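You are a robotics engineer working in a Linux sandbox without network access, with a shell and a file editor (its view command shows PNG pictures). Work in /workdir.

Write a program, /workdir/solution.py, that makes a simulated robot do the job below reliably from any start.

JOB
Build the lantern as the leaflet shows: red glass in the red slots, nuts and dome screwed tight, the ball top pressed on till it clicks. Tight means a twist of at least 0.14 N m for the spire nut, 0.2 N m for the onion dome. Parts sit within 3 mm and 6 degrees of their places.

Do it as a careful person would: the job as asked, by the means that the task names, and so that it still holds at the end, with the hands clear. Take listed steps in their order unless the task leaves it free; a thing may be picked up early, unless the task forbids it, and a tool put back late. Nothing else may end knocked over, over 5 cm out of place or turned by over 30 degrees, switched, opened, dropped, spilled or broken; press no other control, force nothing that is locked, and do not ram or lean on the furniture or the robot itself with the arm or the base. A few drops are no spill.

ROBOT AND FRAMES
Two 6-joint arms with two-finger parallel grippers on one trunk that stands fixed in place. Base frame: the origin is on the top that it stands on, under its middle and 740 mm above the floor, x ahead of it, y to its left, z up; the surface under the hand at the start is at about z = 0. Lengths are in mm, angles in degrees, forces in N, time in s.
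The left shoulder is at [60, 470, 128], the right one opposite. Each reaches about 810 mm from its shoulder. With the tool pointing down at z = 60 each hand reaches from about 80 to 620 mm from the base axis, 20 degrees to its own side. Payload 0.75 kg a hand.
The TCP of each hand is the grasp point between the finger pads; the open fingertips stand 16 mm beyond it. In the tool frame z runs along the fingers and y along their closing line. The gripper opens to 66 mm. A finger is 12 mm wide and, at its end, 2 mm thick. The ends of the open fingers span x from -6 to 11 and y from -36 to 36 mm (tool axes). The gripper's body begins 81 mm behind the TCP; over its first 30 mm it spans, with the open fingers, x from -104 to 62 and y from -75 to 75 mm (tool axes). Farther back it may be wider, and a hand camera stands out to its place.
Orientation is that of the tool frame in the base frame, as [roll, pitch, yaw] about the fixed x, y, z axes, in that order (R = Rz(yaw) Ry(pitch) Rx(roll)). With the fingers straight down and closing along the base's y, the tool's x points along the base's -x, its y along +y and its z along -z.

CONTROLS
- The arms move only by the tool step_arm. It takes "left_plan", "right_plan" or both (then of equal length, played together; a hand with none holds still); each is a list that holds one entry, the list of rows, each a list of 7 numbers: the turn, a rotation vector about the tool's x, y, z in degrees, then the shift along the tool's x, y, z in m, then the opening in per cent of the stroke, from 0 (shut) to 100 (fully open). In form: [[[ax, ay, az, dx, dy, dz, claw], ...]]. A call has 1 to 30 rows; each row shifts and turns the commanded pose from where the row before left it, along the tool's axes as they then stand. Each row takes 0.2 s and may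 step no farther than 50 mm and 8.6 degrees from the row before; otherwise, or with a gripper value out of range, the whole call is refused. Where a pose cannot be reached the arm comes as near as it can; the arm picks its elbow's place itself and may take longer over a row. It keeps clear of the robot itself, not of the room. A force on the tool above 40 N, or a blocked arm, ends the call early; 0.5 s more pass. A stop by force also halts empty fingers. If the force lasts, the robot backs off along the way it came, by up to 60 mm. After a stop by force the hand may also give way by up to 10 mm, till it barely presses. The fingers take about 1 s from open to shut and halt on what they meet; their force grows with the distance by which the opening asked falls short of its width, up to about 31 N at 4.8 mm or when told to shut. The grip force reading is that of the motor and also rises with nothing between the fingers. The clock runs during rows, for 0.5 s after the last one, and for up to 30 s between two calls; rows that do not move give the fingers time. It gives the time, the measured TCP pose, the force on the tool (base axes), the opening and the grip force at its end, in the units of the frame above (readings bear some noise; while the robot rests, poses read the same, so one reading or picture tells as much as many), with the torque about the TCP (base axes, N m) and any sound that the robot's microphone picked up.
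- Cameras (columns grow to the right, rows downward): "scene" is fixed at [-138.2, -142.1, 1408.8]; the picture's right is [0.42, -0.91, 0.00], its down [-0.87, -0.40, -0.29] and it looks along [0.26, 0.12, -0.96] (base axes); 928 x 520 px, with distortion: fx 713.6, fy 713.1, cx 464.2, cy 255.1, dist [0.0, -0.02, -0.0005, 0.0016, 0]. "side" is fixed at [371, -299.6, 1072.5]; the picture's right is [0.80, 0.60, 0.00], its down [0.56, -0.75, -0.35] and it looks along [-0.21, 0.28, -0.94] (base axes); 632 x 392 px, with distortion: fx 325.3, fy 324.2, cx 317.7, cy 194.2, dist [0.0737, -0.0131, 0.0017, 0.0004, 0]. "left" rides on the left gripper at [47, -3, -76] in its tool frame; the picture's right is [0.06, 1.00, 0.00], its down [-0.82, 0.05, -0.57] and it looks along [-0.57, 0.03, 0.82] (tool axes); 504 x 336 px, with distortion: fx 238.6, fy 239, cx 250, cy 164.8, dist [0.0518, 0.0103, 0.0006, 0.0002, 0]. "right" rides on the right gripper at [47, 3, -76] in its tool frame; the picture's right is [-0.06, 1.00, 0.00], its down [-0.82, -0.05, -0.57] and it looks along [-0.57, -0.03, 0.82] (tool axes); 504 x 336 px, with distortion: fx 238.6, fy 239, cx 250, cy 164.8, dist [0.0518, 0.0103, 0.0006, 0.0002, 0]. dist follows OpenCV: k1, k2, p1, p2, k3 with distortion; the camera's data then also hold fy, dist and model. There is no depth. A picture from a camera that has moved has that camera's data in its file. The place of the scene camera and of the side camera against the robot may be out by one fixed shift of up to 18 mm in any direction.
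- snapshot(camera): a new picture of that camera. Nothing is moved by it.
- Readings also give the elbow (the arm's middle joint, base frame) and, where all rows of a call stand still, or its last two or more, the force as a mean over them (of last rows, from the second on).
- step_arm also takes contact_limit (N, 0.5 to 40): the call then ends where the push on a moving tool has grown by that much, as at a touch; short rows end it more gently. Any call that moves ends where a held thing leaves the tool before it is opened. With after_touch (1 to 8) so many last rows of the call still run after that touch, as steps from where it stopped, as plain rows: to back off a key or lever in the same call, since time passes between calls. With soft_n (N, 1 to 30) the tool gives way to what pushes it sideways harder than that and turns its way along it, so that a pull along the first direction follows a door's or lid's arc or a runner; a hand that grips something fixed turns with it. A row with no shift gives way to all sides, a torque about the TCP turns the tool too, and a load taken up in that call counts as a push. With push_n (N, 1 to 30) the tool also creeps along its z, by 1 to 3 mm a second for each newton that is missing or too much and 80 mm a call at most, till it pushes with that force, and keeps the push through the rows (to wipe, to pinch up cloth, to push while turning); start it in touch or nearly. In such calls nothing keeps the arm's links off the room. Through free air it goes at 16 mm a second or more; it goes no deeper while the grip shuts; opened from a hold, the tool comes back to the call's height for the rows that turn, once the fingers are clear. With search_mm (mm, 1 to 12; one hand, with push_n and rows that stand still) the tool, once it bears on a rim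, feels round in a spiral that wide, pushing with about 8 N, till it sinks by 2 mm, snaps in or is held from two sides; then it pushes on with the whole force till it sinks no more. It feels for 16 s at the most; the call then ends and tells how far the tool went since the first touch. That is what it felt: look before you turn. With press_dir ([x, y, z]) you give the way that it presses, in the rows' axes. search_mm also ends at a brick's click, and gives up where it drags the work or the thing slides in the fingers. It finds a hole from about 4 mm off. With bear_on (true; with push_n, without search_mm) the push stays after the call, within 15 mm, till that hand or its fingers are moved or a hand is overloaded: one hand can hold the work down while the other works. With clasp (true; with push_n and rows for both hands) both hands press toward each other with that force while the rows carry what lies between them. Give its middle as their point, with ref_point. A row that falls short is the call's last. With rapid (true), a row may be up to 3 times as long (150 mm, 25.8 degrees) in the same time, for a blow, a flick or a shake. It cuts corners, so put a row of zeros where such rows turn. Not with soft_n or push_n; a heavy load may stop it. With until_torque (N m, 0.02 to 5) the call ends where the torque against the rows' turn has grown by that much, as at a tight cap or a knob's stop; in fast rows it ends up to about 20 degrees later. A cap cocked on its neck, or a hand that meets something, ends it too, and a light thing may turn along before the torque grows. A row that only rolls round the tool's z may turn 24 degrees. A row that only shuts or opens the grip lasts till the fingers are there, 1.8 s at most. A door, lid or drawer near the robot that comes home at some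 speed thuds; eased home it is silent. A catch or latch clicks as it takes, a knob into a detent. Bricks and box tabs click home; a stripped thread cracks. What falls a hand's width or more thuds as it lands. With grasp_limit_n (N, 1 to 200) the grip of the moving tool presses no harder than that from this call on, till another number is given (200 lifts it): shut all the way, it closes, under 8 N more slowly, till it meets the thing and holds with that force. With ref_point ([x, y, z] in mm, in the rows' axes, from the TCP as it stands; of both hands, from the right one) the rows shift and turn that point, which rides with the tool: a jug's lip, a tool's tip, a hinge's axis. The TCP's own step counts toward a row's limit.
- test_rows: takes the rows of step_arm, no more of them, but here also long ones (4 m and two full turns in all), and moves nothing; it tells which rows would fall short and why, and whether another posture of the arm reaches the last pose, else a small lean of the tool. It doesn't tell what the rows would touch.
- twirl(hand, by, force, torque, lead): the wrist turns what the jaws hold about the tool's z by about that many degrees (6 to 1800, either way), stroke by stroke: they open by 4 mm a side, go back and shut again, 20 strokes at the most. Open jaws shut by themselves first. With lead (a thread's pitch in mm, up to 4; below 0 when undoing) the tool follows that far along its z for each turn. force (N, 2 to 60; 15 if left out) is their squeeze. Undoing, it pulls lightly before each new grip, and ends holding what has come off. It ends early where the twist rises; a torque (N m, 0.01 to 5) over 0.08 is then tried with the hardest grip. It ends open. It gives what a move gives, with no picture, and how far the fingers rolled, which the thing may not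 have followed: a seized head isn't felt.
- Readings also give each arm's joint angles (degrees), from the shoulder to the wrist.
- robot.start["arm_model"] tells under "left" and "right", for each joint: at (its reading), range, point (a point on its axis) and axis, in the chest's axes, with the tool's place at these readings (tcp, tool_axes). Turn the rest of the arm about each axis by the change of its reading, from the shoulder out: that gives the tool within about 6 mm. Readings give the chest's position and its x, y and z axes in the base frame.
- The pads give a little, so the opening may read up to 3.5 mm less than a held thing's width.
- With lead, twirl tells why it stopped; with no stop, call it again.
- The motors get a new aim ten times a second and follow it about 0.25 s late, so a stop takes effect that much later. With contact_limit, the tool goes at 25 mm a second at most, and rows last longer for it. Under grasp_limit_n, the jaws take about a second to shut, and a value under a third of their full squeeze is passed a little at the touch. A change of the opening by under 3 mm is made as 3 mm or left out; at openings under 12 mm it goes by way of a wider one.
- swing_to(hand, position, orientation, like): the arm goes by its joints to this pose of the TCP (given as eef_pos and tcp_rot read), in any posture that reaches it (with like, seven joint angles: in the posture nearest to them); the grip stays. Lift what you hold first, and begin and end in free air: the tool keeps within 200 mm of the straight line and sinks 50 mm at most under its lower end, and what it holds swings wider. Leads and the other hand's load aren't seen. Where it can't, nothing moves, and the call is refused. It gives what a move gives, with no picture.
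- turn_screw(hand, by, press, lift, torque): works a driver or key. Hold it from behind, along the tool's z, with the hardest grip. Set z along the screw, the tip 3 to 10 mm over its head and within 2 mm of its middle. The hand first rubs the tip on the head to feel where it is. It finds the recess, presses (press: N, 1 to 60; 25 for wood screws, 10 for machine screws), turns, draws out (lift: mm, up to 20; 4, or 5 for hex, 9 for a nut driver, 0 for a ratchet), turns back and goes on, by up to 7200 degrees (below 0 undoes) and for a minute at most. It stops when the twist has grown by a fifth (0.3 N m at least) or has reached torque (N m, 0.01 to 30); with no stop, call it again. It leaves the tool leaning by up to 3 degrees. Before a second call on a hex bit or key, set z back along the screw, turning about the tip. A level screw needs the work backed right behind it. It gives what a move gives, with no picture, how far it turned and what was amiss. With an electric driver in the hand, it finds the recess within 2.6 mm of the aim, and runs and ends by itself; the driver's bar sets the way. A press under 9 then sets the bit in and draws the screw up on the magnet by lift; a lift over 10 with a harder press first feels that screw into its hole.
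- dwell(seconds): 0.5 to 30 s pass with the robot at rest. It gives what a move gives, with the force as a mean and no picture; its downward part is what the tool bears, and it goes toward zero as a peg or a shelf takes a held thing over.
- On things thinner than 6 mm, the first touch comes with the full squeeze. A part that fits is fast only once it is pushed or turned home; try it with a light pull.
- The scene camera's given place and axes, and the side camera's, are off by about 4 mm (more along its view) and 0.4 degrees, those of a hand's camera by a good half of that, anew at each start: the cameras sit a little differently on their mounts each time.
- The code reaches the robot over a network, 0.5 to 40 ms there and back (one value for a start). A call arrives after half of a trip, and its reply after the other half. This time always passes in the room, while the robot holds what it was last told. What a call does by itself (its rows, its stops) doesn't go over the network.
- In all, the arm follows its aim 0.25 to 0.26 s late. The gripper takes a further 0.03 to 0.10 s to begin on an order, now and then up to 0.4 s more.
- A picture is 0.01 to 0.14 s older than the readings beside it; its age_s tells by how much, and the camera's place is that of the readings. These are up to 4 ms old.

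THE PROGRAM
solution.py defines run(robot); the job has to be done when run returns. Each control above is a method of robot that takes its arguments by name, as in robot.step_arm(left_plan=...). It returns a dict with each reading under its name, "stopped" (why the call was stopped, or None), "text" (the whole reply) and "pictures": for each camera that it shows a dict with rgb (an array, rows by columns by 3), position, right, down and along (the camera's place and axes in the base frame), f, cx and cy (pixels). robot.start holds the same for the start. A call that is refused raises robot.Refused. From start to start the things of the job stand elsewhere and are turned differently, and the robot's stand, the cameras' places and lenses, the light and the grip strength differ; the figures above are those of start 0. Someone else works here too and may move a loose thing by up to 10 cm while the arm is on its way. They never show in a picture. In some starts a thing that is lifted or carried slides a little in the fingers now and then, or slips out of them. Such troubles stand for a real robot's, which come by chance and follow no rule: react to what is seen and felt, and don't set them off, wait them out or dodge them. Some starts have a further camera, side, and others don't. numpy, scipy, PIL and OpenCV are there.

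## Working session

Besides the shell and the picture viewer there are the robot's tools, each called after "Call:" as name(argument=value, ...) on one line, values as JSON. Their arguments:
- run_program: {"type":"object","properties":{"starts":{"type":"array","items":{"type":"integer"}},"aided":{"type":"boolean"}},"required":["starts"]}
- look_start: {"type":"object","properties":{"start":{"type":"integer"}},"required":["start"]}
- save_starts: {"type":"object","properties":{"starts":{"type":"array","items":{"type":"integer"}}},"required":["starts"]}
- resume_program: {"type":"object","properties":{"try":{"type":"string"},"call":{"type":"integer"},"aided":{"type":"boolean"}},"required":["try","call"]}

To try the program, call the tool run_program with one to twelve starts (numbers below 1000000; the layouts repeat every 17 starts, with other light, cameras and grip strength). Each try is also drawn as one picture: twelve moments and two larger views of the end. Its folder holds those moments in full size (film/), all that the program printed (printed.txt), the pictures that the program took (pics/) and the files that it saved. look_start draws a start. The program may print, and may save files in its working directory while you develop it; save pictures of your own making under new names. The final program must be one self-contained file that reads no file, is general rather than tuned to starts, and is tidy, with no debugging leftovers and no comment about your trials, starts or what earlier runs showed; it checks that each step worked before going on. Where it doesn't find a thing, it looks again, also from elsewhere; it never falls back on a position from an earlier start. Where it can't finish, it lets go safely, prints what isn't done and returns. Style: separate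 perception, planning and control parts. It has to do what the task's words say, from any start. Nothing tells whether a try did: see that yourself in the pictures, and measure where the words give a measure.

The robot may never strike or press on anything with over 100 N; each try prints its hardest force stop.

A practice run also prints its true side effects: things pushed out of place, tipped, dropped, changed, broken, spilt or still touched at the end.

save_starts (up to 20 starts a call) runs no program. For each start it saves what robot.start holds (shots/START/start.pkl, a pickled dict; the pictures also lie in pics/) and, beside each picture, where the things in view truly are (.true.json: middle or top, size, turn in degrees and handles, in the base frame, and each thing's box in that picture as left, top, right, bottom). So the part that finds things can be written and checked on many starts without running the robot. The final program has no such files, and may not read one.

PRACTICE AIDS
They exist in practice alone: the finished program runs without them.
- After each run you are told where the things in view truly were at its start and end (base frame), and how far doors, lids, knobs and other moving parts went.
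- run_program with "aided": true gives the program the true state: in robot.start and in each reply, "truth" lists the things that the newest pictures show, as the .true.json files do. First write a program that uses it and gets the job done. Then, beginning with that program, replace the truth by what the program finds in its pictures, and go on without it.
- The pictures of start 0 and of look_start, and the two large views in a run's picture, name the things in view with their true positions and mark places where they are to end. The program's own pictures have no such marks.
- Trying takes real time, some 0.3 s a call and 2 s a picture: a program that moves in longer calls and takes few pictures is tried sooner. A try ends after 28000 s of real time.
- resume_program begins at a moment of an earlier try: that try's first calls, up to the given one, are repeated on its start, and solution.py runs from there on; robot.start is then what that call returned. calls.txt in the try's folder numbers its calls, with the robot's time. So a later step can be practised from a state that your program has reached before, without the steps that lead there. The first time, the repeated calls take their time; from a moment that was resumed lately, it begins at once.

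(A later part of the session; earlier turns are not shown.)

```bash
cd /workdir && cat src/c_tracker.py src/d_world.py
```

```text
# ======================================================================================
# Perception: fitting shapes to pictures
# ======================================================================================

class Picture:
    """A camera picture with its lens model, its table mask and its edge maps."""

    def __init__(self, data):
        self.rgb = np.asarray(data["rgb"], np.float32)
        self.height, self.width = self.rgb.shape[:2]
        self.focal = np.array([data["f"], data.get("fy", data["f"])])
        self.middle = np.array([data["cx"], data["cy"]])
        self.dist = np.array(data.get("dist", [0] * 5), float)
        smooth = cv2.GaussianBlur(self.rgb, (0, 0), 0.6)
        self.gradient = np.dstack([cv2.Scharr(smooth, -1, 1, 0), cv2.Scharr(smooth, -1, 0, 1)]) / 32
        red, green, blue = np.moveaxis(cv2.GaussianBlur(self.rgb, (0, 0), 0.8), 2, 0)
        total = red + green + blue + 20
        self.blueness = (blue - red) / total
        self.redness = (red - 2 * green + blue) / total
        self.light = total / 3
        level = max(np.median(self.blueness[self.blueness > 0.06]), 0.09) if np.any(self.blueness > 0.06) else 0.15
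        self.table = np.clip((self.blueness / level - 0.25) / 0.45, 0, 1).astype(np.float32)
        table_light = np.median(self.light[self.table > 0.7]) if np.any(self.table > 0.7) else 80
        self.robot = (self.table < 0.5) & (self.blueness > -0.06) & (self.light < 0.8 * table_light)
        self.edge_maps = {}

    def project(self, points):
        x, y = (points[:, :2] / np.maximum(points[:, 2:], 1)).T
        k1, k2, p1, p2, _ = self.dist
        r2 = x * x + y * y
        scale = 1 + np.minimum(r2, 3) * (k1 + k2 * np.minimum(r2, 3))
        return np.c_[x * scale + 2 * p1 * x * y + p2 * (r2 + 2 * x * x),
                     y * scale + 2 * p2 * x * y + p1 * (r2 + 2 * y * y)] * self.focal + self.middle

    def rays(self, pixels):
        """The directions of the pixels, with a depth of 1."""
        pixels = np.asarray(pixels, float).reshape(-1, 2)
        rays = np.c_[(pixels - self.middle) / self.focal, np.ones(len(pixels))]
        for _ in range(6):
            rays[:, :2] += 0.85 * (pixels - self.project(rays)) / self.focal
        return rays

    def inside(self, pixels, margin=3):
        return np.all((pixels >= margin) & (pixels <= (self.width - 1 - margin, self.height - 1 - margin)), axis=-1)

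    def edge_map(self, blur):
        """Per pixel: the edge strength with its doubled direction (2), and the table mask's slope (2)."""
        if blur not in self.edge_maps:
            gx, gy = self.gradient[..., :3], self.gradient[..., 3:]
            a, b = np.sum(gx * gx - gy * gy, axis=2), 2 * np.sum(gx * gy, axis=2)
            strength = np.sqrt(np.hypot(a, b)) + 1e-3
            gain = 1 / (strength * (strength + 14))
            maps = np.dstack([a * gain, b * gain, cv2.Scharr(self.table, -1, 1, 0) / 16, cv2.Scharr(self.table, -1, 0, 1) / 16])
            self.edge_maps[blur] = cv2.GaussianBlur(maps, (0, 0), blur) * np.hypot(1, blur)
        return self.edge_maps[blur]


def sample(image, pixels):
    """Bilinear values of an image at a 2-D array of pixels."""
    pixels = pixels.astype(np.float32)
    return cv2.remap(image, pixels[..., 0], pixels[..., 1], cv2.INTER_LINEAR)


def covered(others, ends, reach=1.0, shrink=0.0):
    """Which rays from the camera to the ends meet one of the (shape, pose in the camera) pairs."""
    result = np.zeros(len(ends), bool)
    for shape, T in others:
        back = inverse(T)
        result |= shape.hit(back[:3, 3], carry(back, ends), reach, shrink)
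    return result


class Outline:
    """The visible edge points of a shape at a pose in the camera, and how they move with a twist of it."""

    def __init__(self, picture, shape, T, others, spacing=3.0):
        self.picture = picture
        eye = inverse(T)[:3, 3]
        rows = shape.edge_samples(eye, spacing / picture.focal[0])
        points = carry(T, rows[:, :3])
        keep = (points[:, 2] > 20) & picture.inside(picture.project(points))
        rows, points = rows[keep], points[keep]
        keep = ~shape.hit(eye, rows[:, :3], 0.997, 0.25) & ~covered(others, points, 0.99, -0.6)
        rows, points = rows[keep], points[keep]
        self.local, self.weight = rows[:, :3], rows[:, 10]
        self.pixels = picture.project(points)
        along = unit(picture.project(points + 0.1 * rows[:, 3:6] @ T[:3, :3].T) - self.pixels)
        out = picture.project(points + 0.1 * rows[:, 6:9] @ T[:3, :3].T) - self.pixels
        normals = along[:, ::-1] * (1, -1)
        self.normals = normals * np.where(np.sum(normals * out, axis=1) < 0, -1, 1)[:, None]
        beside = picture.rays(self.pixels + 2.5 * self.normals)
        self.on_table = (rows[:, 9] > 0) & ~covered([(shape, T)] + others, beside, 2000)
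        self.motion = np.stack([(picture.project(carry(T @ from_twist(step), self.local)) - self.pixels) / 0.01
                                for step in 0.01 * np.eye(6)], axis=2)

    def scores(self, twists, blur):
        """How well the edge points lie on edges of the picture after each of the twists."""
        pick = slice(None, None, max(1, len(self.local) // 250))
        pixels = self.pixels[pick] + np.tensordot(twists, self.motion[pick], (1, 2))
        nx, ny = self.normals[pick].T
        table = 1.5 * self.on_table[pick]
        wanted = np.c_[nx * nx - ny * ny, 2 * nx * ny, nx * table, ny * table] * self.weight[pick, None]
        found = sample(self.picture.edge_map(blur), pixels)
        return found.reshape(len(twists), -1) @ wanted.ravel().astype(np.float32) / self.weight[pick].sum()

    def candidates(self, reach=4.0, step=0.5):
        """For each point, the offsets along its normal at which the picture has an edge, and their strengths."""
        offsets = np.arange(-reach - step, reach + 1.5 * step, step)
        along = self.normals[:, None, ::-1] * (1, -1)
        pixels = self.pixels[:, None] + offsets[None, :, None] * self.normals[:, None]
        gradient = sum(sample(self.picture.gradient, pixels + k * along) for k in (-1, 0, 1)) / 3
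        across, lengthwise = [np.linalg.norm(gradient[..., :3] * d[..., :1] + gradient[..., 3:] * d[..., 1:], axis=2)
                              for d in (self.normals[:, None], along)]
        left, middle, right = across[:, :-2], across[:, 1:-1], across[:, 2:]
        peak = (middle >= left) & (middle > right)
        places = offsets[1:-1] + step * np.clip((left - right) / (2 * (left + right - 2 * middle) - 1e-6), -0.5, 0.5)
        strength = np.maximum(middle - lengthwise[:, 1:-1] - 2, 0)
        strength = strength / (strength + 10)
        outer, inner = [sample(self.picture.table, pixels[:, 1:-1] + k * self.normals[:, None]) for k in (2, -1.5)]
        strength *= np.where(self.on_table[:, None], 0.35 + 1.3 * np.clip(outer - inner, 0, 1), 1)
        return places, strength * peak


class Fit:
    """A shape's pose in the camera, the information that the picture gave on it, and how well it matches."""

    def __init__(self, T, information, match, count, cost):
        self.T, self.information, self.match, self.count, self.cost = T, information, match, count, cost


def rough_twists(outline, covariance, rng, keep=3):
    """The twists, drawn from the covariance and then bred, that bring the outline best onto edges."""
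    root = np.linalg.cholesky(covariance)
    spread = np.sqrt(np.mean(np.sum((outline.motion @ root) ** 2, axis=(1, 2))))
    blur = next(b for b in (1.0, 2.0, 4.0) if spread < 3 * b or b == 4.0)
    draws, step = 1.3 * rng.standard_normal((2000 if spread > 2 else 300, 6)), 0.45
    draws[0] = 0
    while True:
        for _ in range(2):
            merit = outline.scores(draws @ root.T, blur) - 0.004 * np.sum(draws ** 2, axis=1)
            best = draws[np.argsort(-merit)[:25]]
            draws = np.vstack([best, np.repeat(best, 20, axis=0) + step * rng.standard_normal((500, 6))])
            step *= 0.7
        if blur == 1.0:
            break
        blur /= 2
    chosen = []
    for twist in best @ root.T:
        if all(np.abs(outline.motion @ (twist - other)).mean() > 0.8 for other in chosen):
            chosen.append(twist)
    return chosen[:keep]


def refine(picture, shape, expected, covariance, others, twist):
    """Pulls the outline onto the nearest edges, starting at expected @ twist."""
    stiffness = np.linalg.inv(covariance)
    for widths in ((2.0, 1.5, 1.2, 1.0), (1.0, 0.8, 0.7, 0.7)):
        outline = Outline(picture, shape, expected @ from_twist(twist), others)
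        count = len(outline.local)
        if count < 8:
            return None
        places, strengths = outline.candidates()
        slopes = np.einsum("ni,nij->nj", outline.normals, outline.motion)
        trust = outline.weight * min(1.0, (30 / count) ** 0.7) / 0.5 ** 2
        change = np.zeros(6)
        for width in widths:
            shares = strengths * np.exp(-0.5 * ((places - (slopes @ change)[:, None]) / width) ** 2)
            support = shares.sum(axis=1)
            targets = np.sum(shares * places, axis=1) / (support + 1e-9)
            weights = trust * support / (support + 0.2)
            information = slopes.T @ (slopes * weights[:, None])
            change = np.linalg.solve(information + stiffness, slopes.T @ (weights * targets) - stiffness @ twist)
        twist = to_twist(from_twist(twist) @ from_twist(change))
    match = np.average(np.minimum(shares.max(axis=1) / 0.5, 1), weights=outline.weight)
    return Fit(expected @ from_twist(twist), information, match, count, twist @ stiffness @ twist)


def locate(picture, shape, expected, covariance, others):
    """Fits a shape near its expected pose in the camera; the covariance is that of a twist in its own axes."""
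    covariance = covariance + 1e-4 * np.eye(6)
    outline = Outline(picture, shape, expected, others)
    if len(outline.local) < 8:
        return None
    starts = rough_twists(outline, covariance, np.random.default_rng(0))
    fits = [refine(picture, shape, expected, covariance, others, twist) for twist in starts]
    return max((f for f in fits if f), key=lambda f: f.match - 0.003 * f.cost, default=None)


# ======================================================================================
# Perception: the estimate of the arms' errors and of where the things are
# ======================================================================================

class Kinematics:
    """One arm. Its joints: heading, upper arm and forearm from upright, forearm roll, wrist bend, hand roll."""

    def __init__(self, start, side):
        model = start["arm_model"][side]
        shoulder, elbow, wrist = np.array(model["point"], float)[[1, 3, 5]]
        self.shoulder = shoulder + start["chest position"]
        self.upper, self.fore = np.linalg.norm(elbow - shoulder), np.linalg.norm(wrist - elbow)
        self.hand = np.linalg.norm(model["tcp"] - wrist)

    def frames(self, q):
        """The poses of the elbow, the wrist and the tool."""
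        elbow = pose(self.shoulder) @ turn(2, q[0]) @ turn(1, q[1]) @ pose((0, 0, self.upper)) @ turn(1, q[2])
        wrist = elbow @ pose((0, 0, self.fore)) @ turn(2, q[3]) @ turn(1, q[4])
        return elbow, wrist, wrist @ turn(2, q[5]) @ pose((0, 0, self.hand))

    def elbow_back(self, q):
        """The corner of the upper arm, which stands out behind the elbow."""
        return carry(pose(self.shoulder) @ turn(2, q[0]) @ turn(1, q[1]), (-59, 0, self.upper - 12))

    def forward(self, q):
        return self.frames(q)[2]

    def joints(self, T):
        """The joints for a tool pose, elbow up; None where it is out of reach."""
        d = T[:3, 3] - self.hand * T[:3, 2] - self.shoulder
        length, a, b = np.linalg.norm(d), self.upper, self.fore
        if not abs(a - b) + 1 < length < a + b:
            return None
        slope = np.arctan2(np.hypot(d[0], d[1]), d[2]) / RAD
        upper = slope - np.arccos((a * a + length ** 2 - b * b) / (2 * a * length)) / RAD
        fore = slope + np.arccos((b * b + length ** 2 - a * a) / (2 * b * length)) / RAD
        M = (turn(2, heading(d)) @ turn(1, fore))[:3, :3].T @ T[:3, :3]
        return np.array([heading(d), upper, fore - upper, heading(M[:2, 2]),
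                         np.arccos(np.clip(M[2, 2], -1, 1)) / RAD, heading((-M[2, 0], M[2, 1]))])

    @staticmethod
    def sag(q):
        """Numbers that grow with the weight on the shoulder, the elbow and the wrist."""
        upper, fore, hand = np.sin(np.cumsum(q[[1, 2, 4]]) * RAD)
        return np.array([0.7 * upper + 0.4 * fore + 0.1 * hand, 0.4 * fore + 0.1 * hand, 0.1 * hand])


class Thing:
    """A part, or a hand's camera. Its pose in its parent (a Thing, a Hand or None) is rest @ twist."""

    def __init__(self, kind, index):
        self.kind, self.index = kind, index
        self.parent, self.rest, self.place = None, np.eye(4), None
        self.lost, self.fitted = kind is not None, False


class Hand:
    """What is known of one hand: its readings, and where its errors lie in the state."""

    ERRORS = (0.6, 0.8, 0.8, 1.2, 1.5, 3.0, 0.4, 0.5, 1.5)

    def __init__(self, start, side, index):
        self.side, self.index = side, index
        self.kinematics = Kinematics(start, side)
        self.camera, self.lost = None, False
        self.read(start)

    def read(self, reply):
        rotation = Rotation.from_euler("xyz", reply[self.side + "_tcp_rot"], degrees=True).as_matrix()
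        self.reading = pose(reply[self.side + "_eef_pos"], rotation)
        self.q = self.kinematics.joints(self.reading)
        self.width = reply[self.side + "_gripper_width"]


class View:
    """A hand's picture, with the joints and the opening at which it was taken."""

    def __init__(self, hand, data):
        self.hand, self.width = hand, hand.width
        self.q = hand.kinematics.joints(camera_pose(data) @ inverse(hand.camera.rest))
        self.picture = Picture(data)


def camera_pose(data):
    return pose(data["position"], Rotation.from_matrix(np.array([data["right"], data["down"], data["along"]]).T).as_matrix())


class World:
    """A Kalman filter over the joints' errors, the cameras' mounts and the poses of the things."""

    VIEW_NOISE = np.array([0.2, 0.2, 0.3, 0.07, 0.07, 0.07])

    def __init__(self, start):
        self.x, self.P = np.zeros(0), np.zeros((0, 0))
        self.things, self.hands = [], {}
        self.far_wall, self.right_wall = 680.0, -570.0
        for side in ("left", "right"):
            hand = self.hands[side] = Hand(start, side, self.grow(Hand.ERRORS))
            axes = Rotation.from_matrix(np.array(start["arm_model"][side]["tool_axes"]).T).as_matrix()
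            hand.camera = Thing(None, self.grow([1.6, 1.8, 3, 0.2, 0.2, 0.2]))
            hand.camera.parent = hand
            hand.camera.rest = inverse(pose(hand.reading[:3, 3], axes)) @ camera_pose(start["pictures"][side])
        self.fixtures = [(POLE, np.eye(4))] + [(ARM_FOOT, planar(*h.kinematics.shoulder[:2])) for h in self.hands.values()]

    def grow(self, sigmas):
        n = len(self.x)
        self.x = np.r_[self.x, np.zeros(len(sigmas))]
        self.P = np.pad(self.P, (0, len(sigmas)))
        self.P[n:, n:] = np.diag(np.square(sigmas))
        return np.arange(n, len(self.x))

    def add(self, kind):
        """A thing whose place is not known yet."""
        self.things.append(Thing(kind, self.grow(np.zeros(6))))
        return self.things[-1]

    def present(self, without=()):
        """The things whose places are known."""
        return [t for t in self.things if t not in without and not any(node.lost for node in lineage(t))]

    def children(self, parent):
        return [t for t in self.things if t.parent is parent and not t.lost]

    def assembly(self, thing):
        """The shape of a thing together with all that stands on it."""
        children = self.children(thing)
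        if not children:
            return thing.kind.shape
        return Shape(thing.kind.shape.solids + [s.moved(t.rest) for t in children for s in t.kind.shape.solids])

    def put(self, thing, parent, rest, sigmas):
        """Gives a thing a new parent and pose in it, and forgets what was known of its old one."""
        thing.parent, thing.rest, thing.place, thing.lost = parent, rest, None, False
        self.x[thing.index] = self.P[thing.index] = self.P[:, thing.index] = 0
        self.loosen(thing, sigmas)

    def lose(self, thing):
        """Notes that a thing is no longer where it was; tells where that was."""
        T = self.pose(thing)
        self.put(thing, None, T, np.zeros(6))
        thing.lost = True
        return carry(T, thing.kind.shape.centre)

    def loosen(self, thing, sigmas):
        """Allows for a thing having moved by about this twist."""
        sigmas = np.asarray(sigmas, float)
        self.P[np.ix_(thing.index, thing.index)] += np.diag(sigmas ** 2) if sigmas.ndim == 1 else sigmas

    def joint_errors(self, hand, q, x=None):
        errors = (self.x if x is None else x)[hand.index]
        sag = errors[6:] * hand.kinematics.sag(q)
        return errors[:6] + (0, sag[0], sag[1], 0, sag[2], 0)

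    def pose(self, node, view=None, x=None):
        """The true pose of a thing or a tool, now or at the time of a view."""
        x = self.x if x is None else x
        if node is None:
            return np.eye(4)
        if isinstance(node, Hand):
            q = view.q if view and view.hand is node else node.q
            return node.kinematics.forward(q + self.joint_errors(node, q, x))
        return self.pose(node.parent, view, x) @ node.rest @ from_twist(x[node.index])

    def relative(self, thing, frame, view=None, x=None):
        return inverse(self.pose(frame, view, x)) @ self.pose(thing, view, x)

    def slopes(self, thing, frame, view=None):
        """How a thing's pose in a frame twists with the state."""
        back = inverse(self.relative(thing, frame, view))
        H = np.zeros((6, len(self.x)))
        for node in lineage(thing) ^ lineage(frame):
            for i in node.index:
                x = self.x.copy()
                x[i] += 0.01
                H[:, i] = to_twist(back @ self.relative(thing, frame, view, x)) / 0.01
        return H

    def spread(self, thing, frame, point=(0, 0, 0)):
        """The standard error of a point of a thing as seen from a frame, in mm."""
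        H = self.slopes(thing, frame)
        H = H[:3] + np.cross(H[3:].T * RAD, point).T
        return np.sqrt(np.linalg.eigvalsh(H @ self.P @ H.T).max())

    def in_view(self, view, without=()):
        """Pairs of shape and pose in the camera, for the fingers, the robot's fixed parts and all things."""
        back = inverse(self.pose(view.hand.camera, view))
        tool = back @ self.pose(view.hand, view)
        pairs = [(shape, tool @ pose((0, side * view.width / 2, 0))) for side, shape in FINGERS.items()]
        pairs += [(shape, back @ T) for shape, T in self.fixtures]
        return pairs + [(t.kind.shape, back @ self.pose(t, view)) for t in self.present(without)]

    def shows(self, view, thing):
        """Whether a good part of a thing's edges should be seen in a view."""
        T = self.relative(thing, view.hand.camera, view)
        return len(Outline(view.picture, thing.kind.shape, T, self.in_view(view, [thing])).local) > 80

    def fit(self, view, thing, spread=0.0):
        """Fits a thing to a view; spread is the covariance of a move that it may have made."""
        H = self.slopes(thing, view.hand.camera, view)
        covariance = H @ self.P @ H.T + np.diag(self.VIEW_NOISE ** 2) + spread
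        return locate(view.picture, thing.kind.shape, self.relative(thing, view.hand.camera, view), covariance,
                      self.in_view(view, [thing]))

    def absorb(self, view, thing, fit):
        """Updates the state with a fit."""
        H = self.slopes(thing, view.hand.camera, view)
        noise = np.diag(self.VIEW_NOISE ** 2)
        prior = H @ self.P @ H.T + noise + 1e-4 * np.eye(6)
        stiffness = np.linalg.inv(prior)
        gain = self.P @ H.T @ stiffness
        self.x = self.x + gain @ to_twist(inverse(self.relative(thing, view.hand.camera, view)) @ fit.T)
        self.P = self.P - gain @ (prior - np.linalg.inv(stiffness + fit.information)) @ gain.T
        self.P = (self.P + self.P.T) / 2


def lineage(node):
    return set() if node is None else {node} | lineage(getattr(node, "parent", None))


def level_spread(T, shift, yaw, height=0.3, lean=0.2):
    """The covariance of a thing at T that may lie elsewhere on a level surface."""
    R = np.kron(np.eye(2), T[:3, :3])
    return R.T @ np.diag(np.square([shift, shift, height, lean, lean, yaw])) @ R
```

```bash
cd /workdir && cat src/e_search.py src/f_planner.py
```

```text
# ======================================================================================
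# Perception: searching the table, and telling colours and holes
# ======================================================================================

TABLE_AREA = np.array([(-20.0, -560.0), (780.0, 580.0)])


def is_big(shape):
    return shape.radius > 80


def resting_poses(kind):
    """The ways in which a thing can rest on the table: its pose over the origin, and the yaws that differ."""
    step = np.clip(400 / kind.shape.radius, 2, 15)
    yaws = np.arange(-20, 21, 2) if kind is LEAFLET else np.arange(0, kind.period or 1, step)
    poses = [(np.eye(4), yaws)]
    if kind.lying:
        poses.append((pose((0, 0, kind.lying)) @ turn(1, 90) @ pose(-kind.shape.centre), np.arange(0, 360, 15)))
    return poses


class Survey:
    """Maps of where some views show something other than the table and the things known on it."""

    def __init__(self, world, views, area, cell):
        self.cell, self.layers = cell, {}
        self.grid = np.dstack(np.meshgrid(*[np.arange(low, high, cell) for low, high in np.transpose(area)]))
        self.sources = []
        for view in views:
            picture = view.picture
            pixels = np.dstack(np.meshgrid(np.arange(1, picture.width, 3), np.arange(1, picture.height, 3)))
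            hidden = covered(world.in_view(view), picture.rays(pixels), 2000, -2).reshape(pixels.shape[:2])
            hidden = cv2.resize(hidden.astype(np.float32), (picture.width, picture.height)) > 0.2
            seen = ~hidden & ~picture.robot
            self.sources.append((picture, inverse(world.pose(view.hand.camera, view)),
                                 np.dstack([(1 - picture.table) * seen, seen]).astype(np.float32)))

    def layer(self, z):
        """How occupied the cells look at this height, and how surely some view shows each of them free."""
        if z not in self.layers:
            points = np.c_[self.grid.reshape(-1, 2), np.full(self.grid[..., 0].size, z)]
            total, free = np.zeros(self.grid.shape, np.float32), np.zeros(self.grid.shape[:2], np.float32)
            for picture, back, evidence in self.sources:
                local = carry(back, points)
                pixels = np.where(local[:, 2:] > 30, np.clip(picture.project(local), -9, 2000), -9)
                found = sample(evidence, pixels.reshape(self.grid.shape))
                total += found
                free = np.maximum(free, found[..., 1] - found[..., 0])
            self.layers[z] = total[..., 0] / np.maximum(total[..., 1], 1) * (1 - free / 2), np.where(total[..., 1] < 0.5, 0.6, free)
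        return self.layers[z]

    def search(self, shape, rest, yaws):
        """For each cell, the best score of the shape resting there, and the yaw that gives it."""
        cloud = carry(rest, shape.cloud)
        slack = 7 if is_big(shape) else 3
        half = int((np.linalg.norm(cloud[:, :2], axis=1).max() + slack + 9) / self.cell) + 1
        flat = np.dstack(np.meshgrid(*[np.arange(-half, half + 1) * self.cell] * 2))
        heights = [3.0] if is_big(shape) else [float(round(share * cloud[:, 2].max())) for share in (0.1, 0.35, 0.6, 0.85)]
        sections = [shape.contains(carry(inverse(rest), np.c_[flat.reshape(-1, 2), np.full(flat[..., 0].size, z)]))
                    .reshape(flat.shape[:2]).astype(np.float32) for z in heights]
        gap = cv2.distanceTransform((sum(sections) == 0).astype(np.uint8), cv2.DIST_L2, 5) * self.cell
        ring = ((gap > slack) & (gap < slack + 8)).astype(np.float32)
        weights = np.sqrt([section.sum() for section in sections])

        def response(image, template, yaw):
            turned = cv2.warpAffine(template, cv2.getRotationMatrix2D((half, half), -float(yaw), 1), template.shape)
            return cv2.filter2D(image.astype(np.float32), -1, turned / turned.sum(), borderType=cv2.BORDER_CONSTANT)

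        scores = np.array([sum(w * response(self.layer(z)[0], section, yaw) for z, section, w in zip(heights, sections, weights) if w)
                           * response(self.layer(heights[0])[1], ring, yaw) for yaw in yaws]) / weights.sum()
        return scores.max(axis=0), yaws[scores.argmax(axis=0)]

    def candidates(self, kind, shape, count=1, around=None):
        """The best places for a thing, as pairs of score and pose, for each way of resting."""
        found = []
        for rest, yaws in resting_poses(kind):
            scores, best_yaws = self.search(shape, rest, yaws)
            if around is not None:
                scores *= np.linalg.norm(self.grid - around[:2], axis=2) < 25
            for _ in range(count):
                cell = np.unravel_index(scores.argmax(), scores.shape)
                found.append((scores[cell], planar(*self.grid[cell], best_yaws[cell]) @ rest))
                scores[np.linalg.norm(self.grid - self.grid[cell], axis=2) < 0.8 * shape.radius + 10] = 0
        return sorted(found, key=lambda pair: -pair[0])


def table_edges(world, views):
    """How far the table top reaches ahead and to the right; walls may stand there."""
    survey = Survey(world, views, ((150, -760), (860, -250)), 4)
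    xs, ys = survey.grid[0, :, 0], survey.grid[:, 0, 1]
    free = survey.layer(0.0)[1] > 0.8
    far = xs[free[ys > -500].mean(axis=0) > 0.3]
    right = ys[free[:, (xs > 250) & (xs < 600)].mean(axis=1) > 0.3]
    return far.max(initial=world.far_wall), right.min(initial=world.right_wall)


def overlap(world, view, shape, T, without=()):
    """How well a shape's silhouette at T agrees with what isn't table in a view, from 0 to 1; None if it's hidden."""
    picture, local = view.picture, inverse(world.pose(view.hand.camera, view)) @ T
    points = carry(local, shape.cloud)
    pixels = picture.project(points[points[:, 2] > 30])
    pixels = pixels[picture.inside(pixels)]
    if len(pixels) < 0.4 * len(points):
        return None
    halo = 8 * picture.focal[0] / np.linalg.norm(carry(local, shape.centre))
    step = max(1.0, np.ptp(pixels, axis=0).max() / 110)
    window = np.dstack(np.meshgrid(*[np.arange(low - halo, high + halo, step)
                                     for low, high in zip(pixels.min(axis=0), pixels.max(axis=0))]))
    rays, size = picture.rays(window), window.shape[:2]
    body = covered([(shape, local)], rays, 2000).reshape(size)
    seen = picture.inside(window, 0) & ~covered(world.in_view(view, without), rays, 2000, -2).reshape(size)
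    if np.sum(body & seen) < 0.4 * body.sum() + 10:
        return None
    near = cv2.distanceTransform((~body).astype(np.uint8), cv2.DIST_L2, 5) * step < halo
    best = 0.0
    for shift in itertools.product((-1.2, 0, 1.2), repeat=2):
        stuff = (1 - sample(picture.table, window + np.multiply(shift, step))) * seen
        best = max(best, np.sum(stuff * body) / (np.sum(body & seen) + np.sum(stuff * (near & ~body))))
    return best


def redness(world, views, thing, points):
    """The mean redness of those points of a thing that the views show."""
    values = [np.zeros(1)]
    for view in views:
        local = carry(world.relative(thing, view.hand.camera, view), points)
        pixels = view.picture.project(local)
        seen = (local[:, 2] > 30) & view.picture.inside(pixels) & ~covered(world.in_view(view, [thing]), local, 0.98)
        values.append(sample(view.picture.redness, np.clip(pixels, -9, 2000)[None])[0][seen])
    return np.concatenate(values).mean()


def red_slots(world, views, base):
    """The three red slots: those of odd or those of even number."""
    walls = list(itertools.product(np.arange(-15, 16, 5), (-3, 3), (6, 10)))
    even, odd = [redness(world, views, base, np.vstack([carry(slot_place(k), walls) for k in range(first, 6, 2)]))
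                 for first in (0, 1)]
    trace("slots", even, odd)
    return [0, 2, 4] if even > odd else [1, 3, 5]


def red_panels(world, views, panels):
    """The three reddest panels."""
    face = list(itertools.product(np.arange(-10, 11, 5), (0,), np.arange(30, 76, 5)))
    trace("panels", np.array([redness(world, views, panel, face) for panel in panels]))
    return sorted(panels, key=lambda panel: -redness(world, views, panel, face))[:3]


def sixth_turn_gain(world, views, thing):
    """How much better the base or the roof matches the views when it is turned by a sixth of a turn."""
    gain, tight = 0.0, np.diag([0.5, 0.5, 0.5, 0.2, 0.2, 0.3]) ** 2
    for view in views:
        T, others = world.relative(thing, view.hand.camera, view), world.in_view(view, [thing])
        fits = [refine(view.picture, thing.kind.shape, T @ turn(2, angle), tight, others, np.zeros(6)) for angle in (0, 60)]
        gain += fits[1].match - fits[0].match if all(fits) else 0
    return gain

# ======================================================================================
# Planning
# ======================================================================================

JOINT_LOW = np.array([-140, -45, 19, -110, 10, -171])
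JOINT_HIGH = np.array([140, 79, 150, 110, 122, 171])
BODY_MARGIN, FINGER_MARGIN = 7.0, 1.5
PARKED = np.array([0, -8, 78, 0, 110, 0.0])
DOWN = np.array([0, 0, -1.0])
HOVER, RELEASE = 45.0, 12.0


def pointing(direction, tilt, roll):
    """The tool pointing down, tilted towards a heading and rolled."""
    return turn(2, direction) @ turn(1, 180 - tilt) @ turn(2, roll)


def hand_blocks(opening):
    """The solids of a hand in the tool frame, each with the margin that it has to keep."""
    fingers = [(block, np.array([0, side * opening / 2, 0]), FINGER_MARGIN if block.weight else 4.0)
               for side, shape in FINGERS.items() for block in shape.solids]
    return fingers + [(block, np.zeros(3), BODY_MARGIN) for block in HAND_BODY.solids]


class Space:
    """The room that one hand, with this opening and with what it holds, has among the things."""

    def __init__(self, world, hand, opening, without=(), alone=False):
        self.world, self.hand = world, hand
        blocks = hand_blocks(opening)
        load = [t for t in world.present(without) if hand in lineage(t)]
        for thing in load:
            shape = thing.kind.shape
            blocks.append((box(*zip(shape.low, shape.high)).moved(world.relative(thing, hand)), np.zeros(3), 2.0))
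        self.planes = np.vstack([np.c_[b.planes[:, :3], b.planes[:, 3] - b.planes[:, :3] @ at - margin] for b, at, margin in blocks])
        self.first_plane = np.cumsum([0] + [len(b.planes) for b, _, _ in blocks])[:-1]
        self.corners = np.vstack([b.corners + at for b, at, _ in blocks])
        self.margins = np.concatenate([[margin if margin > FINGER_MARGIN else -9] * len(b.corners) for b, _, margin in blocks])
        clouds = [carry(world.pose(t), t.kind.shape.cloud) for t in world.present([*without, *load])]
        clouds += [carry(T, shape.cloud) for shape, T in world.fixtures]
        for other in world.hands.values():
            if other is not hand and not alone:
                elbow, wrist, tool = other.kinematics.frames(other.q)
                clouds += [carry(tool, HAND_BODY.cloud), carry(tool, [(0, y, FINGERTIP) for y in (-33, 0, 33)])]
                clouds += [np.linspace(elbow[:3, 3], wrist[:3, 3], 12) + 45 * d for d in np.vstack([np.eye(3), -np.eye(3)])]
        self.cloud = np.vstack(clouds).astype(np.float32)

    def joints(self, T):
        q = self.hand.kinematics.joints(T)
        if q is not None:
            reading = q - self.world.joint_errors(self.hand, q)
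            clear_of_wall = self.hand.kinematics.elbow_back(q)[1] > self.world.right_wall + 45
            if clear_of_wall and np.all((reading > JOINT_LOW) & (reading < JOINT_HIGH)):
                return q
        return None

    def room(self, T, enough=30.0):
        """The spare clearance with the tool at T, up to enough; negative where it collides or can't reach."""
        q = self.joints(T)
        if q is None:
            return -np.inf
        elbow, wrist = [frame[:3, 3] for frame in self.hand.kinematics.frames(q)[:2]]
        corners = carry(T, self.corners)
        spare = min(enough, np.min(corners[:, 2] - self.margins), corners[:, 1].min() - self.world.right_wall - 5,
                    self.world.far_wall - 5 - corners[:, 0].max())
        if spare < 0 or corners[:, 2].min() < -0.5:
            return min(spare, -1.0)
        reach = enough + BODY_MARGIN
        near = self.cloud[self.cloud[:, 2] > corners[:, 2].min() - reach]
        local = (near - T[:3, 3]) @ T[:3, :3]
        local = local[np.all((local > self.corners.min(axis=0) - reach) & (local < self.corners.max(axis=0) + reach), axis=1)]
        if len(local):
            spare = min(spare, np.maximum.reduceat(self.planes[:, :3] @ local.T + self.planes[:, 3:], self.first_plane).min())
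        high = near[near[:, 2] > min(wrist[2], elbow[2]) - 50 - enough] - wrist
        if len(high):
            along = np.clip(high @ unit(elbow - wrist), 0, np.linalg.norm(elbow - wrist))
            spare = min(spare, np.linalg.norm(high - np.outer(along, unit(elbow - wrist)), axis=1).min() - 48)
        return spare

    def clear(self, a, b, spare):
        """Whether the straight way between two sets of joints keeps this clearance."""
        count = 2 + int(np.max(np.abs(b - a) * (9, 9, 8, 4, 4, 2)) / 14)
        shares = np.linspace(0, 1, count)[1:]
        return all(self.room(self.hand.kinematics.forward(a + share * (b - a)), spare + 1) >= spare
                   for share in sorted(shares, key=lambda s: abs(s - 0.5)))

    def exits(self, q, spare):
        """Joints higher up that are reached from q on a clear way; the tool leans or draws in where it is short of reach."""
        T = self.hand.kinematics.forward(q)
        inward = unit((self.hand.kinematics.shoulder - T[:3, 3]) * (1, 1, 0))
        here = self.room(T)
        need = min(spare, here - 1.5) if np.isfinite(here) else -np.inf
        found = [(q, need)]
        for height in (25, 50, 90, 140, 200):
            for lean, pull in ((0, 0), (7, 0), (14, 0), (0, 40), (22, 0), (22, 40), (0, 100), (22, 100), (22, 170)):
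                rotation = from_twist(np.r_[0, 0, 0, lean * np.cross(inward, DOWN)])[:3, :3] @ T[:3, :3]
                option = self.joints(pose(T[:3, 3] + pull * inward - height * DOWN, rotation))
                if option is not None and self.clear(q, option, need):
                    found.append((option, spare))
                    break
        return found

    def path(self, start, goal):
        """A list of joints from start to goal along which the hand stays clear, or None."""
        middle = np.array([(start[0] + goal[0]) / 2, 0, 85, 0, 95, (start[5] + goal[5]) / 2])
        if self.clear(start, goal, 20):
            return [start, goal]
        for spare in (25.0, 15.0, 6.0, 1.0):
            ways = [([start, a, *via, b, goal], min(need1, need2) if not via and min(need1, need2) > spare - 6 else spare)
                    for (a, need1), (b, need2) in itertools.product(self.exits(start, spare), self.exits(goal, spare))
                    for via in ([], [middle])]
            for points, need in sorted(ways, key=lambda way: sum(effort(a, b) for a, b in zip(way[0], way[0][1:]))):
                if all(self.clear(a, b, need) for a, b in zip(points[1:], points[2:-1])):
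                    return [start] + [b for a, b in zip(points, points[1:]) if b is not a]
        return None


def effort(a, b):
    """About how many seconds the way between two sets of joints takes."""
    return np.max(np.abs(b - a) / (22, 25, 25, 40, 40, 40))


def strain(q):
    """A penalty for joints near the ends of their ranges."""
    return np.sum(np.maximum(1 - np.minimum(q - JOINT_LOW, JOINT_HIGH - q) / (10, 10, 14, 15, 15, 12), 0) ** 2)


def viewpoint(world, hand, point, distance, slant, unlike=(), without=(), roll=None):
    """A tool pose from which the camera sees a point from this distance, about slant degrees off the vertical.

    Directions that differ from those of the cameras in unlike are preferred. With a roll, the point is in the middle.
    """
    space = Space(world, hand, FULL_OPENING)
    sights = [(-0.35, 0)] if roll is not None else [(-0.33, 0), (-0.25, -0.5), (-0.25, 0.5)]
    rolls = [roll] if roll is not None else [hand.q[5], *range(-150, 151, 50)]
    leans = [(0, 0), *itertools.product(range(0, 360, 45), (15, 30, 45))]
    outward, options = heading(point - hand.kinematics.shoulder), []
    for (direction, tilt), angle, sight in itertools.product(leans, rolls, sights):
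        T = pointing(outward + direction, tilt, angle + direction)
        ray = T[:3, :3] @ unit(np.array([*sight, 1]))
        T[:3, 3] = point - distance * ray - T[:3, :3] @ hand.camera.rest[:3, 3]
        q = space.joints(T) if T[2, 3] > 75 else None
        if q is not None:
            similar = sum(max(0, 1 - angle_between(ray, point - other[:3, 3]) / 45) for other in unlike)
            options.append((effort(hand.q, q) / 2 + 2 * strain(q) + abs(angle_between(ray, DOWN) - slant) / 15 + 4 * similar, T))
    others = [(t.kind.shape, world.pose(t)) for t in world.present(without)]
    probes = point + np.vstack([np.zeros(3), 12 * np.eye(3), -12 * np.eye(3)[:2]])
    fallback = None
    for _, T in sorted(options, key=lambda option: option[0])[:200]:
        if space.room(T) >= 15:
            back = inverse(T @ hand.camera.rest)
            if not covered([(shape, back @ at) for shape, at in others], carry(back, probes), 0.95).any():
                return T
            fallback = T if fallback is None else fallback
    return fallback


class Place:
    """Where a part can sit: at a pose on a host, or on the table if that is None.

    entry is the height over it at which the part starts to be guided, and stop that from which it has to be screwed or
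    pressed home. A part that can't come from straight above comes from aside, which is a shift in the host's axes.
    """

    def __init__(self, host, rest, entry=0.0, aside=(0, 0, 0), stop=0.0):
        self.host, self.rest, self.entry, self.aside, self.stop = host, rest, entry, np.array(aside, float), stop

    def pose(self, world):
        return world.pose(self.host) @ self.rest

    def same_as(self, other):
        return self.host is other.host and np.allclose(self.rest, other.rest)

    def way(self, world):
        """The shifts from the seat by which a part leaves it."""
        aside, up = world.pose(self.host)[:3, :3] @ self.aside, -DOWN
        if self.aside.any():
            return [(self.entry + 8) * up, aside + (self.entry + 10) * up, 2 * aside + (self.entry + 35) * up]
        return [(self.entry + 25) * up]


def is_upright(T):
    return T[2, 2] > 0.8


def grip_pose(kind, yaw, tilt):
    """The tool in the frame of the part that it holds; it tilts about the fingers' closing line."""
    aside = 0 if kind in (NUT, DOME) and tilt == 0 else PAD_MIDDLE
    beyond = kind.beyond if abs(tilt) < 40 else min(kind.beyond, 0.45 * kind.width)
    return planar(0, 0, yaw, kind.grip_height) @ turn(1, 180 - tilt) @ pose((-aside, 0, beyond - FINGERTIP))


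def approach_cost(space, T, shifts):
    """The cost of coming to a tool pose by way of its shifted copies, and the joints there."""
    ends = [space.joints(pose(shift) @ T) for shift in [np.zeros(3), *shifts]]
    spare = -1 if any(q is None for q in ends) else 8
    for shift in [np.zeros(3), *shifts, 0.15 * shifts[0], 0.4 * shifts[0]]:
        spare = min(spare, space.room(pose(shift) @ T, 8)) if spare >= 0 else spare
    if spare < 0:
        return np.inf, None
    return 4 * np.mean([strain(q) for q in ends]) + 3 * (1 - spare / 8) ** 2 + abs(ends[0][5]) / 300, ends[0]


class Move:
    """A way to carry a part to a place: the hand, the tool's pose in the part's frame, and the part's on the host."""

    def __init__(self, cost, hand=None, grip=None, place=None, seat=None):
        self.cost, self.hand, self.grip, self.place, self.seat = cost, hand, grip, place, seat


def grip_choices(kind, start, goal, seat):
    """The tilts with which a part may be held, each with the lean that the part may be left with, and a cost."""
    screwed = kind in (NUT, DOME) and goal.host is not None
    if not is_upright(seat):
        choices = [(tilt, 0, ((tilt - 90) / 25) ** 2) for tilt in (90, 82, 98, 72, 108, 60, 120)]
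    elif not is_upright(start):
        leans = (2, 6, 12, 18) if kind is NUT else (0, 0)
        choices = [] if screwed else [(tilt, lean, (lean / 12) ** 2) for tilt, lean in zip((42, 46, 52, 58), leans)]
    else:
        choices = [(tilt, 0, (tilt / 25) ** 2) for tilt in ((0,) if screwed else (0, 10, 20, 28, 36, 44))]
    return [(sign * tilt, sign * lean, cost + 0.4 * (sign < 0 and is_upright(start)))
            for tilt, lean, cost in choices for sign in ((1, -1) if tilt else (1,))]


def plan_move(world, part, start, source, goal):
    """The best way to bring a part from the pose start, at the place source (if any), to the place goal."""
    kind, seat, best = part.kind, goal.pose(world), Move(np.inf)
    yaws1, yaws2 = [range(0, 360, 15 if is_upright(T) and kind is not PANEL else 180) for T in (start, seat)]
    if not is_upright(start) and not is_upright(seat):
        yaws1 = [yaw + roll for yaw in yaws1 for roll in (0, -9, 9)]
    way_out, way_in = source.way(world) if source else [-HOVER * DOWN], goal.way(world)
    for hand in world.hands.values():
        taking = Space(world, hand, kind.opening, [part], alone=True)
        leaving = Space(world, hand, kind.width + RELEASE, [part], alone=True)
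        for tilt, lean, cost in grip_choices(kind, start, goal, seat):
            cost += 0.6 * (np.abs(hand.q - PARKED).max() < 12)
            if cost >= best.cost:
                continue
            leaning = pose((0, 0, kind.width / 2 * np.sin(abs(lean) * RAD))) @ turn(1, lean)
            picks = [(yaw, *approach_cost(taking, start @ grip_pose(kind, yaw, tilt), way_out)) for yaw in yaws1]
            picks = [pick for pick in picks if pick[1] < np.inf]
            puts = [(yaw, *approach_cost(leaving, seat @ turn(2, yaw) @ leaning @ grip_pose(kind, 0, tilt), way_in))
                    for yaw in yaws2 if picks]
            for (yaw1, cost1, q1), (yaw2, cost2, q2) in itertools.product(picks, puts):
                if cost2 < np.inf and (yaw2 - yaw1) % (kind.period or 1) == 0:
                    total = cost + cost1 + cost2 + (effort(hand.q, q1) + effort(q1, q2)) / 6
                    if total < best.cost:
                        best = Move(total, hand, grip_pose(kind, yaw1, tilt), goal,
                                    goal.rest @ turn(2, yaw2) @ leaning @ turn(2, -yaw1))
    return best


def free_spots(world, part, goal, count=5):
    """Some places on the table with room round them, near a part and its goal."""
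    clouds = [carry(world.pose(t), t.kind.shape.cloud) for t in world.present([part])]
    clouds += [carry(T, shape.cloud) for shape, T in world.fixtures]
    spots = np.array(list(itertools.product(range(110, 520, 15), range(-440, 440, 15))), float)
    room = cKDTree(np.vstack(clouds)[:, :2]).query(spots)[0] - part.kind.shape.high[0]
    from_arm = np.min([np.linalg.norm(spots - h.kinematics.shoulder[:2], axis=1) for h in world.hands.values()], axis=0)
    costs = (sum(np.linalg.norm(spots - T[:2, 3], axis=1) for T in (world.pose(part), goal.pose(world))) / 400
             + np.abs(from_arm - 360) / 150 + np.maximum(70 - room, 0) / 20 + np.where(room < 25, np.inf, 0))
    places = []
    while len(places) < count and costs.min() < np.inf:
        spot = spots[costs.argmin()]
        places.append(Place(None, planar(*spot)))
        costs[np.linalg.norm(spots - spot, axis=1) < 70] = np.inf
    return places


def lying_at(world, kind, spot):
    """A place for a part to lie at a spot, with its top towards the nearer arm, from where it is easily stood up."""
    toward = min((hand.kinematics.shoulder - spot.rest[:3, 3] for hand in world.hands.values()), key=np.linalg.norm)
    return Place(None, spot.rest @ turn(2, heading(toward)) @ resting_poses(kind)[1][0])


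def plan_route(world, part, goal, stations):
    """The first move of the best way to bring a part to its goal, directly or with new grips at a station."""
    start = world.pose(part)
    routes = [[goal]] + [[station, goal] for station in stations]
    if not is_upright(start):
        routes += [[lying_at(world, part.kind, station), station, goal] for station in stations if station.host is None]
    best, least = Move(np.inf), np.inf
    for route in routes:
        moves, total, T, source = [], 2.0 * len(route), start, part.place
        for place in route:
            if total + len(route) - len(moves) < least:
                moves.append(plan_move(world, part, T, source, place))
                total, T, source = total + moves[-1].cost, place.pose(world), place
        if len(moves) == len(route) and total < least:
            best, least = moves[0], total
    return best
```

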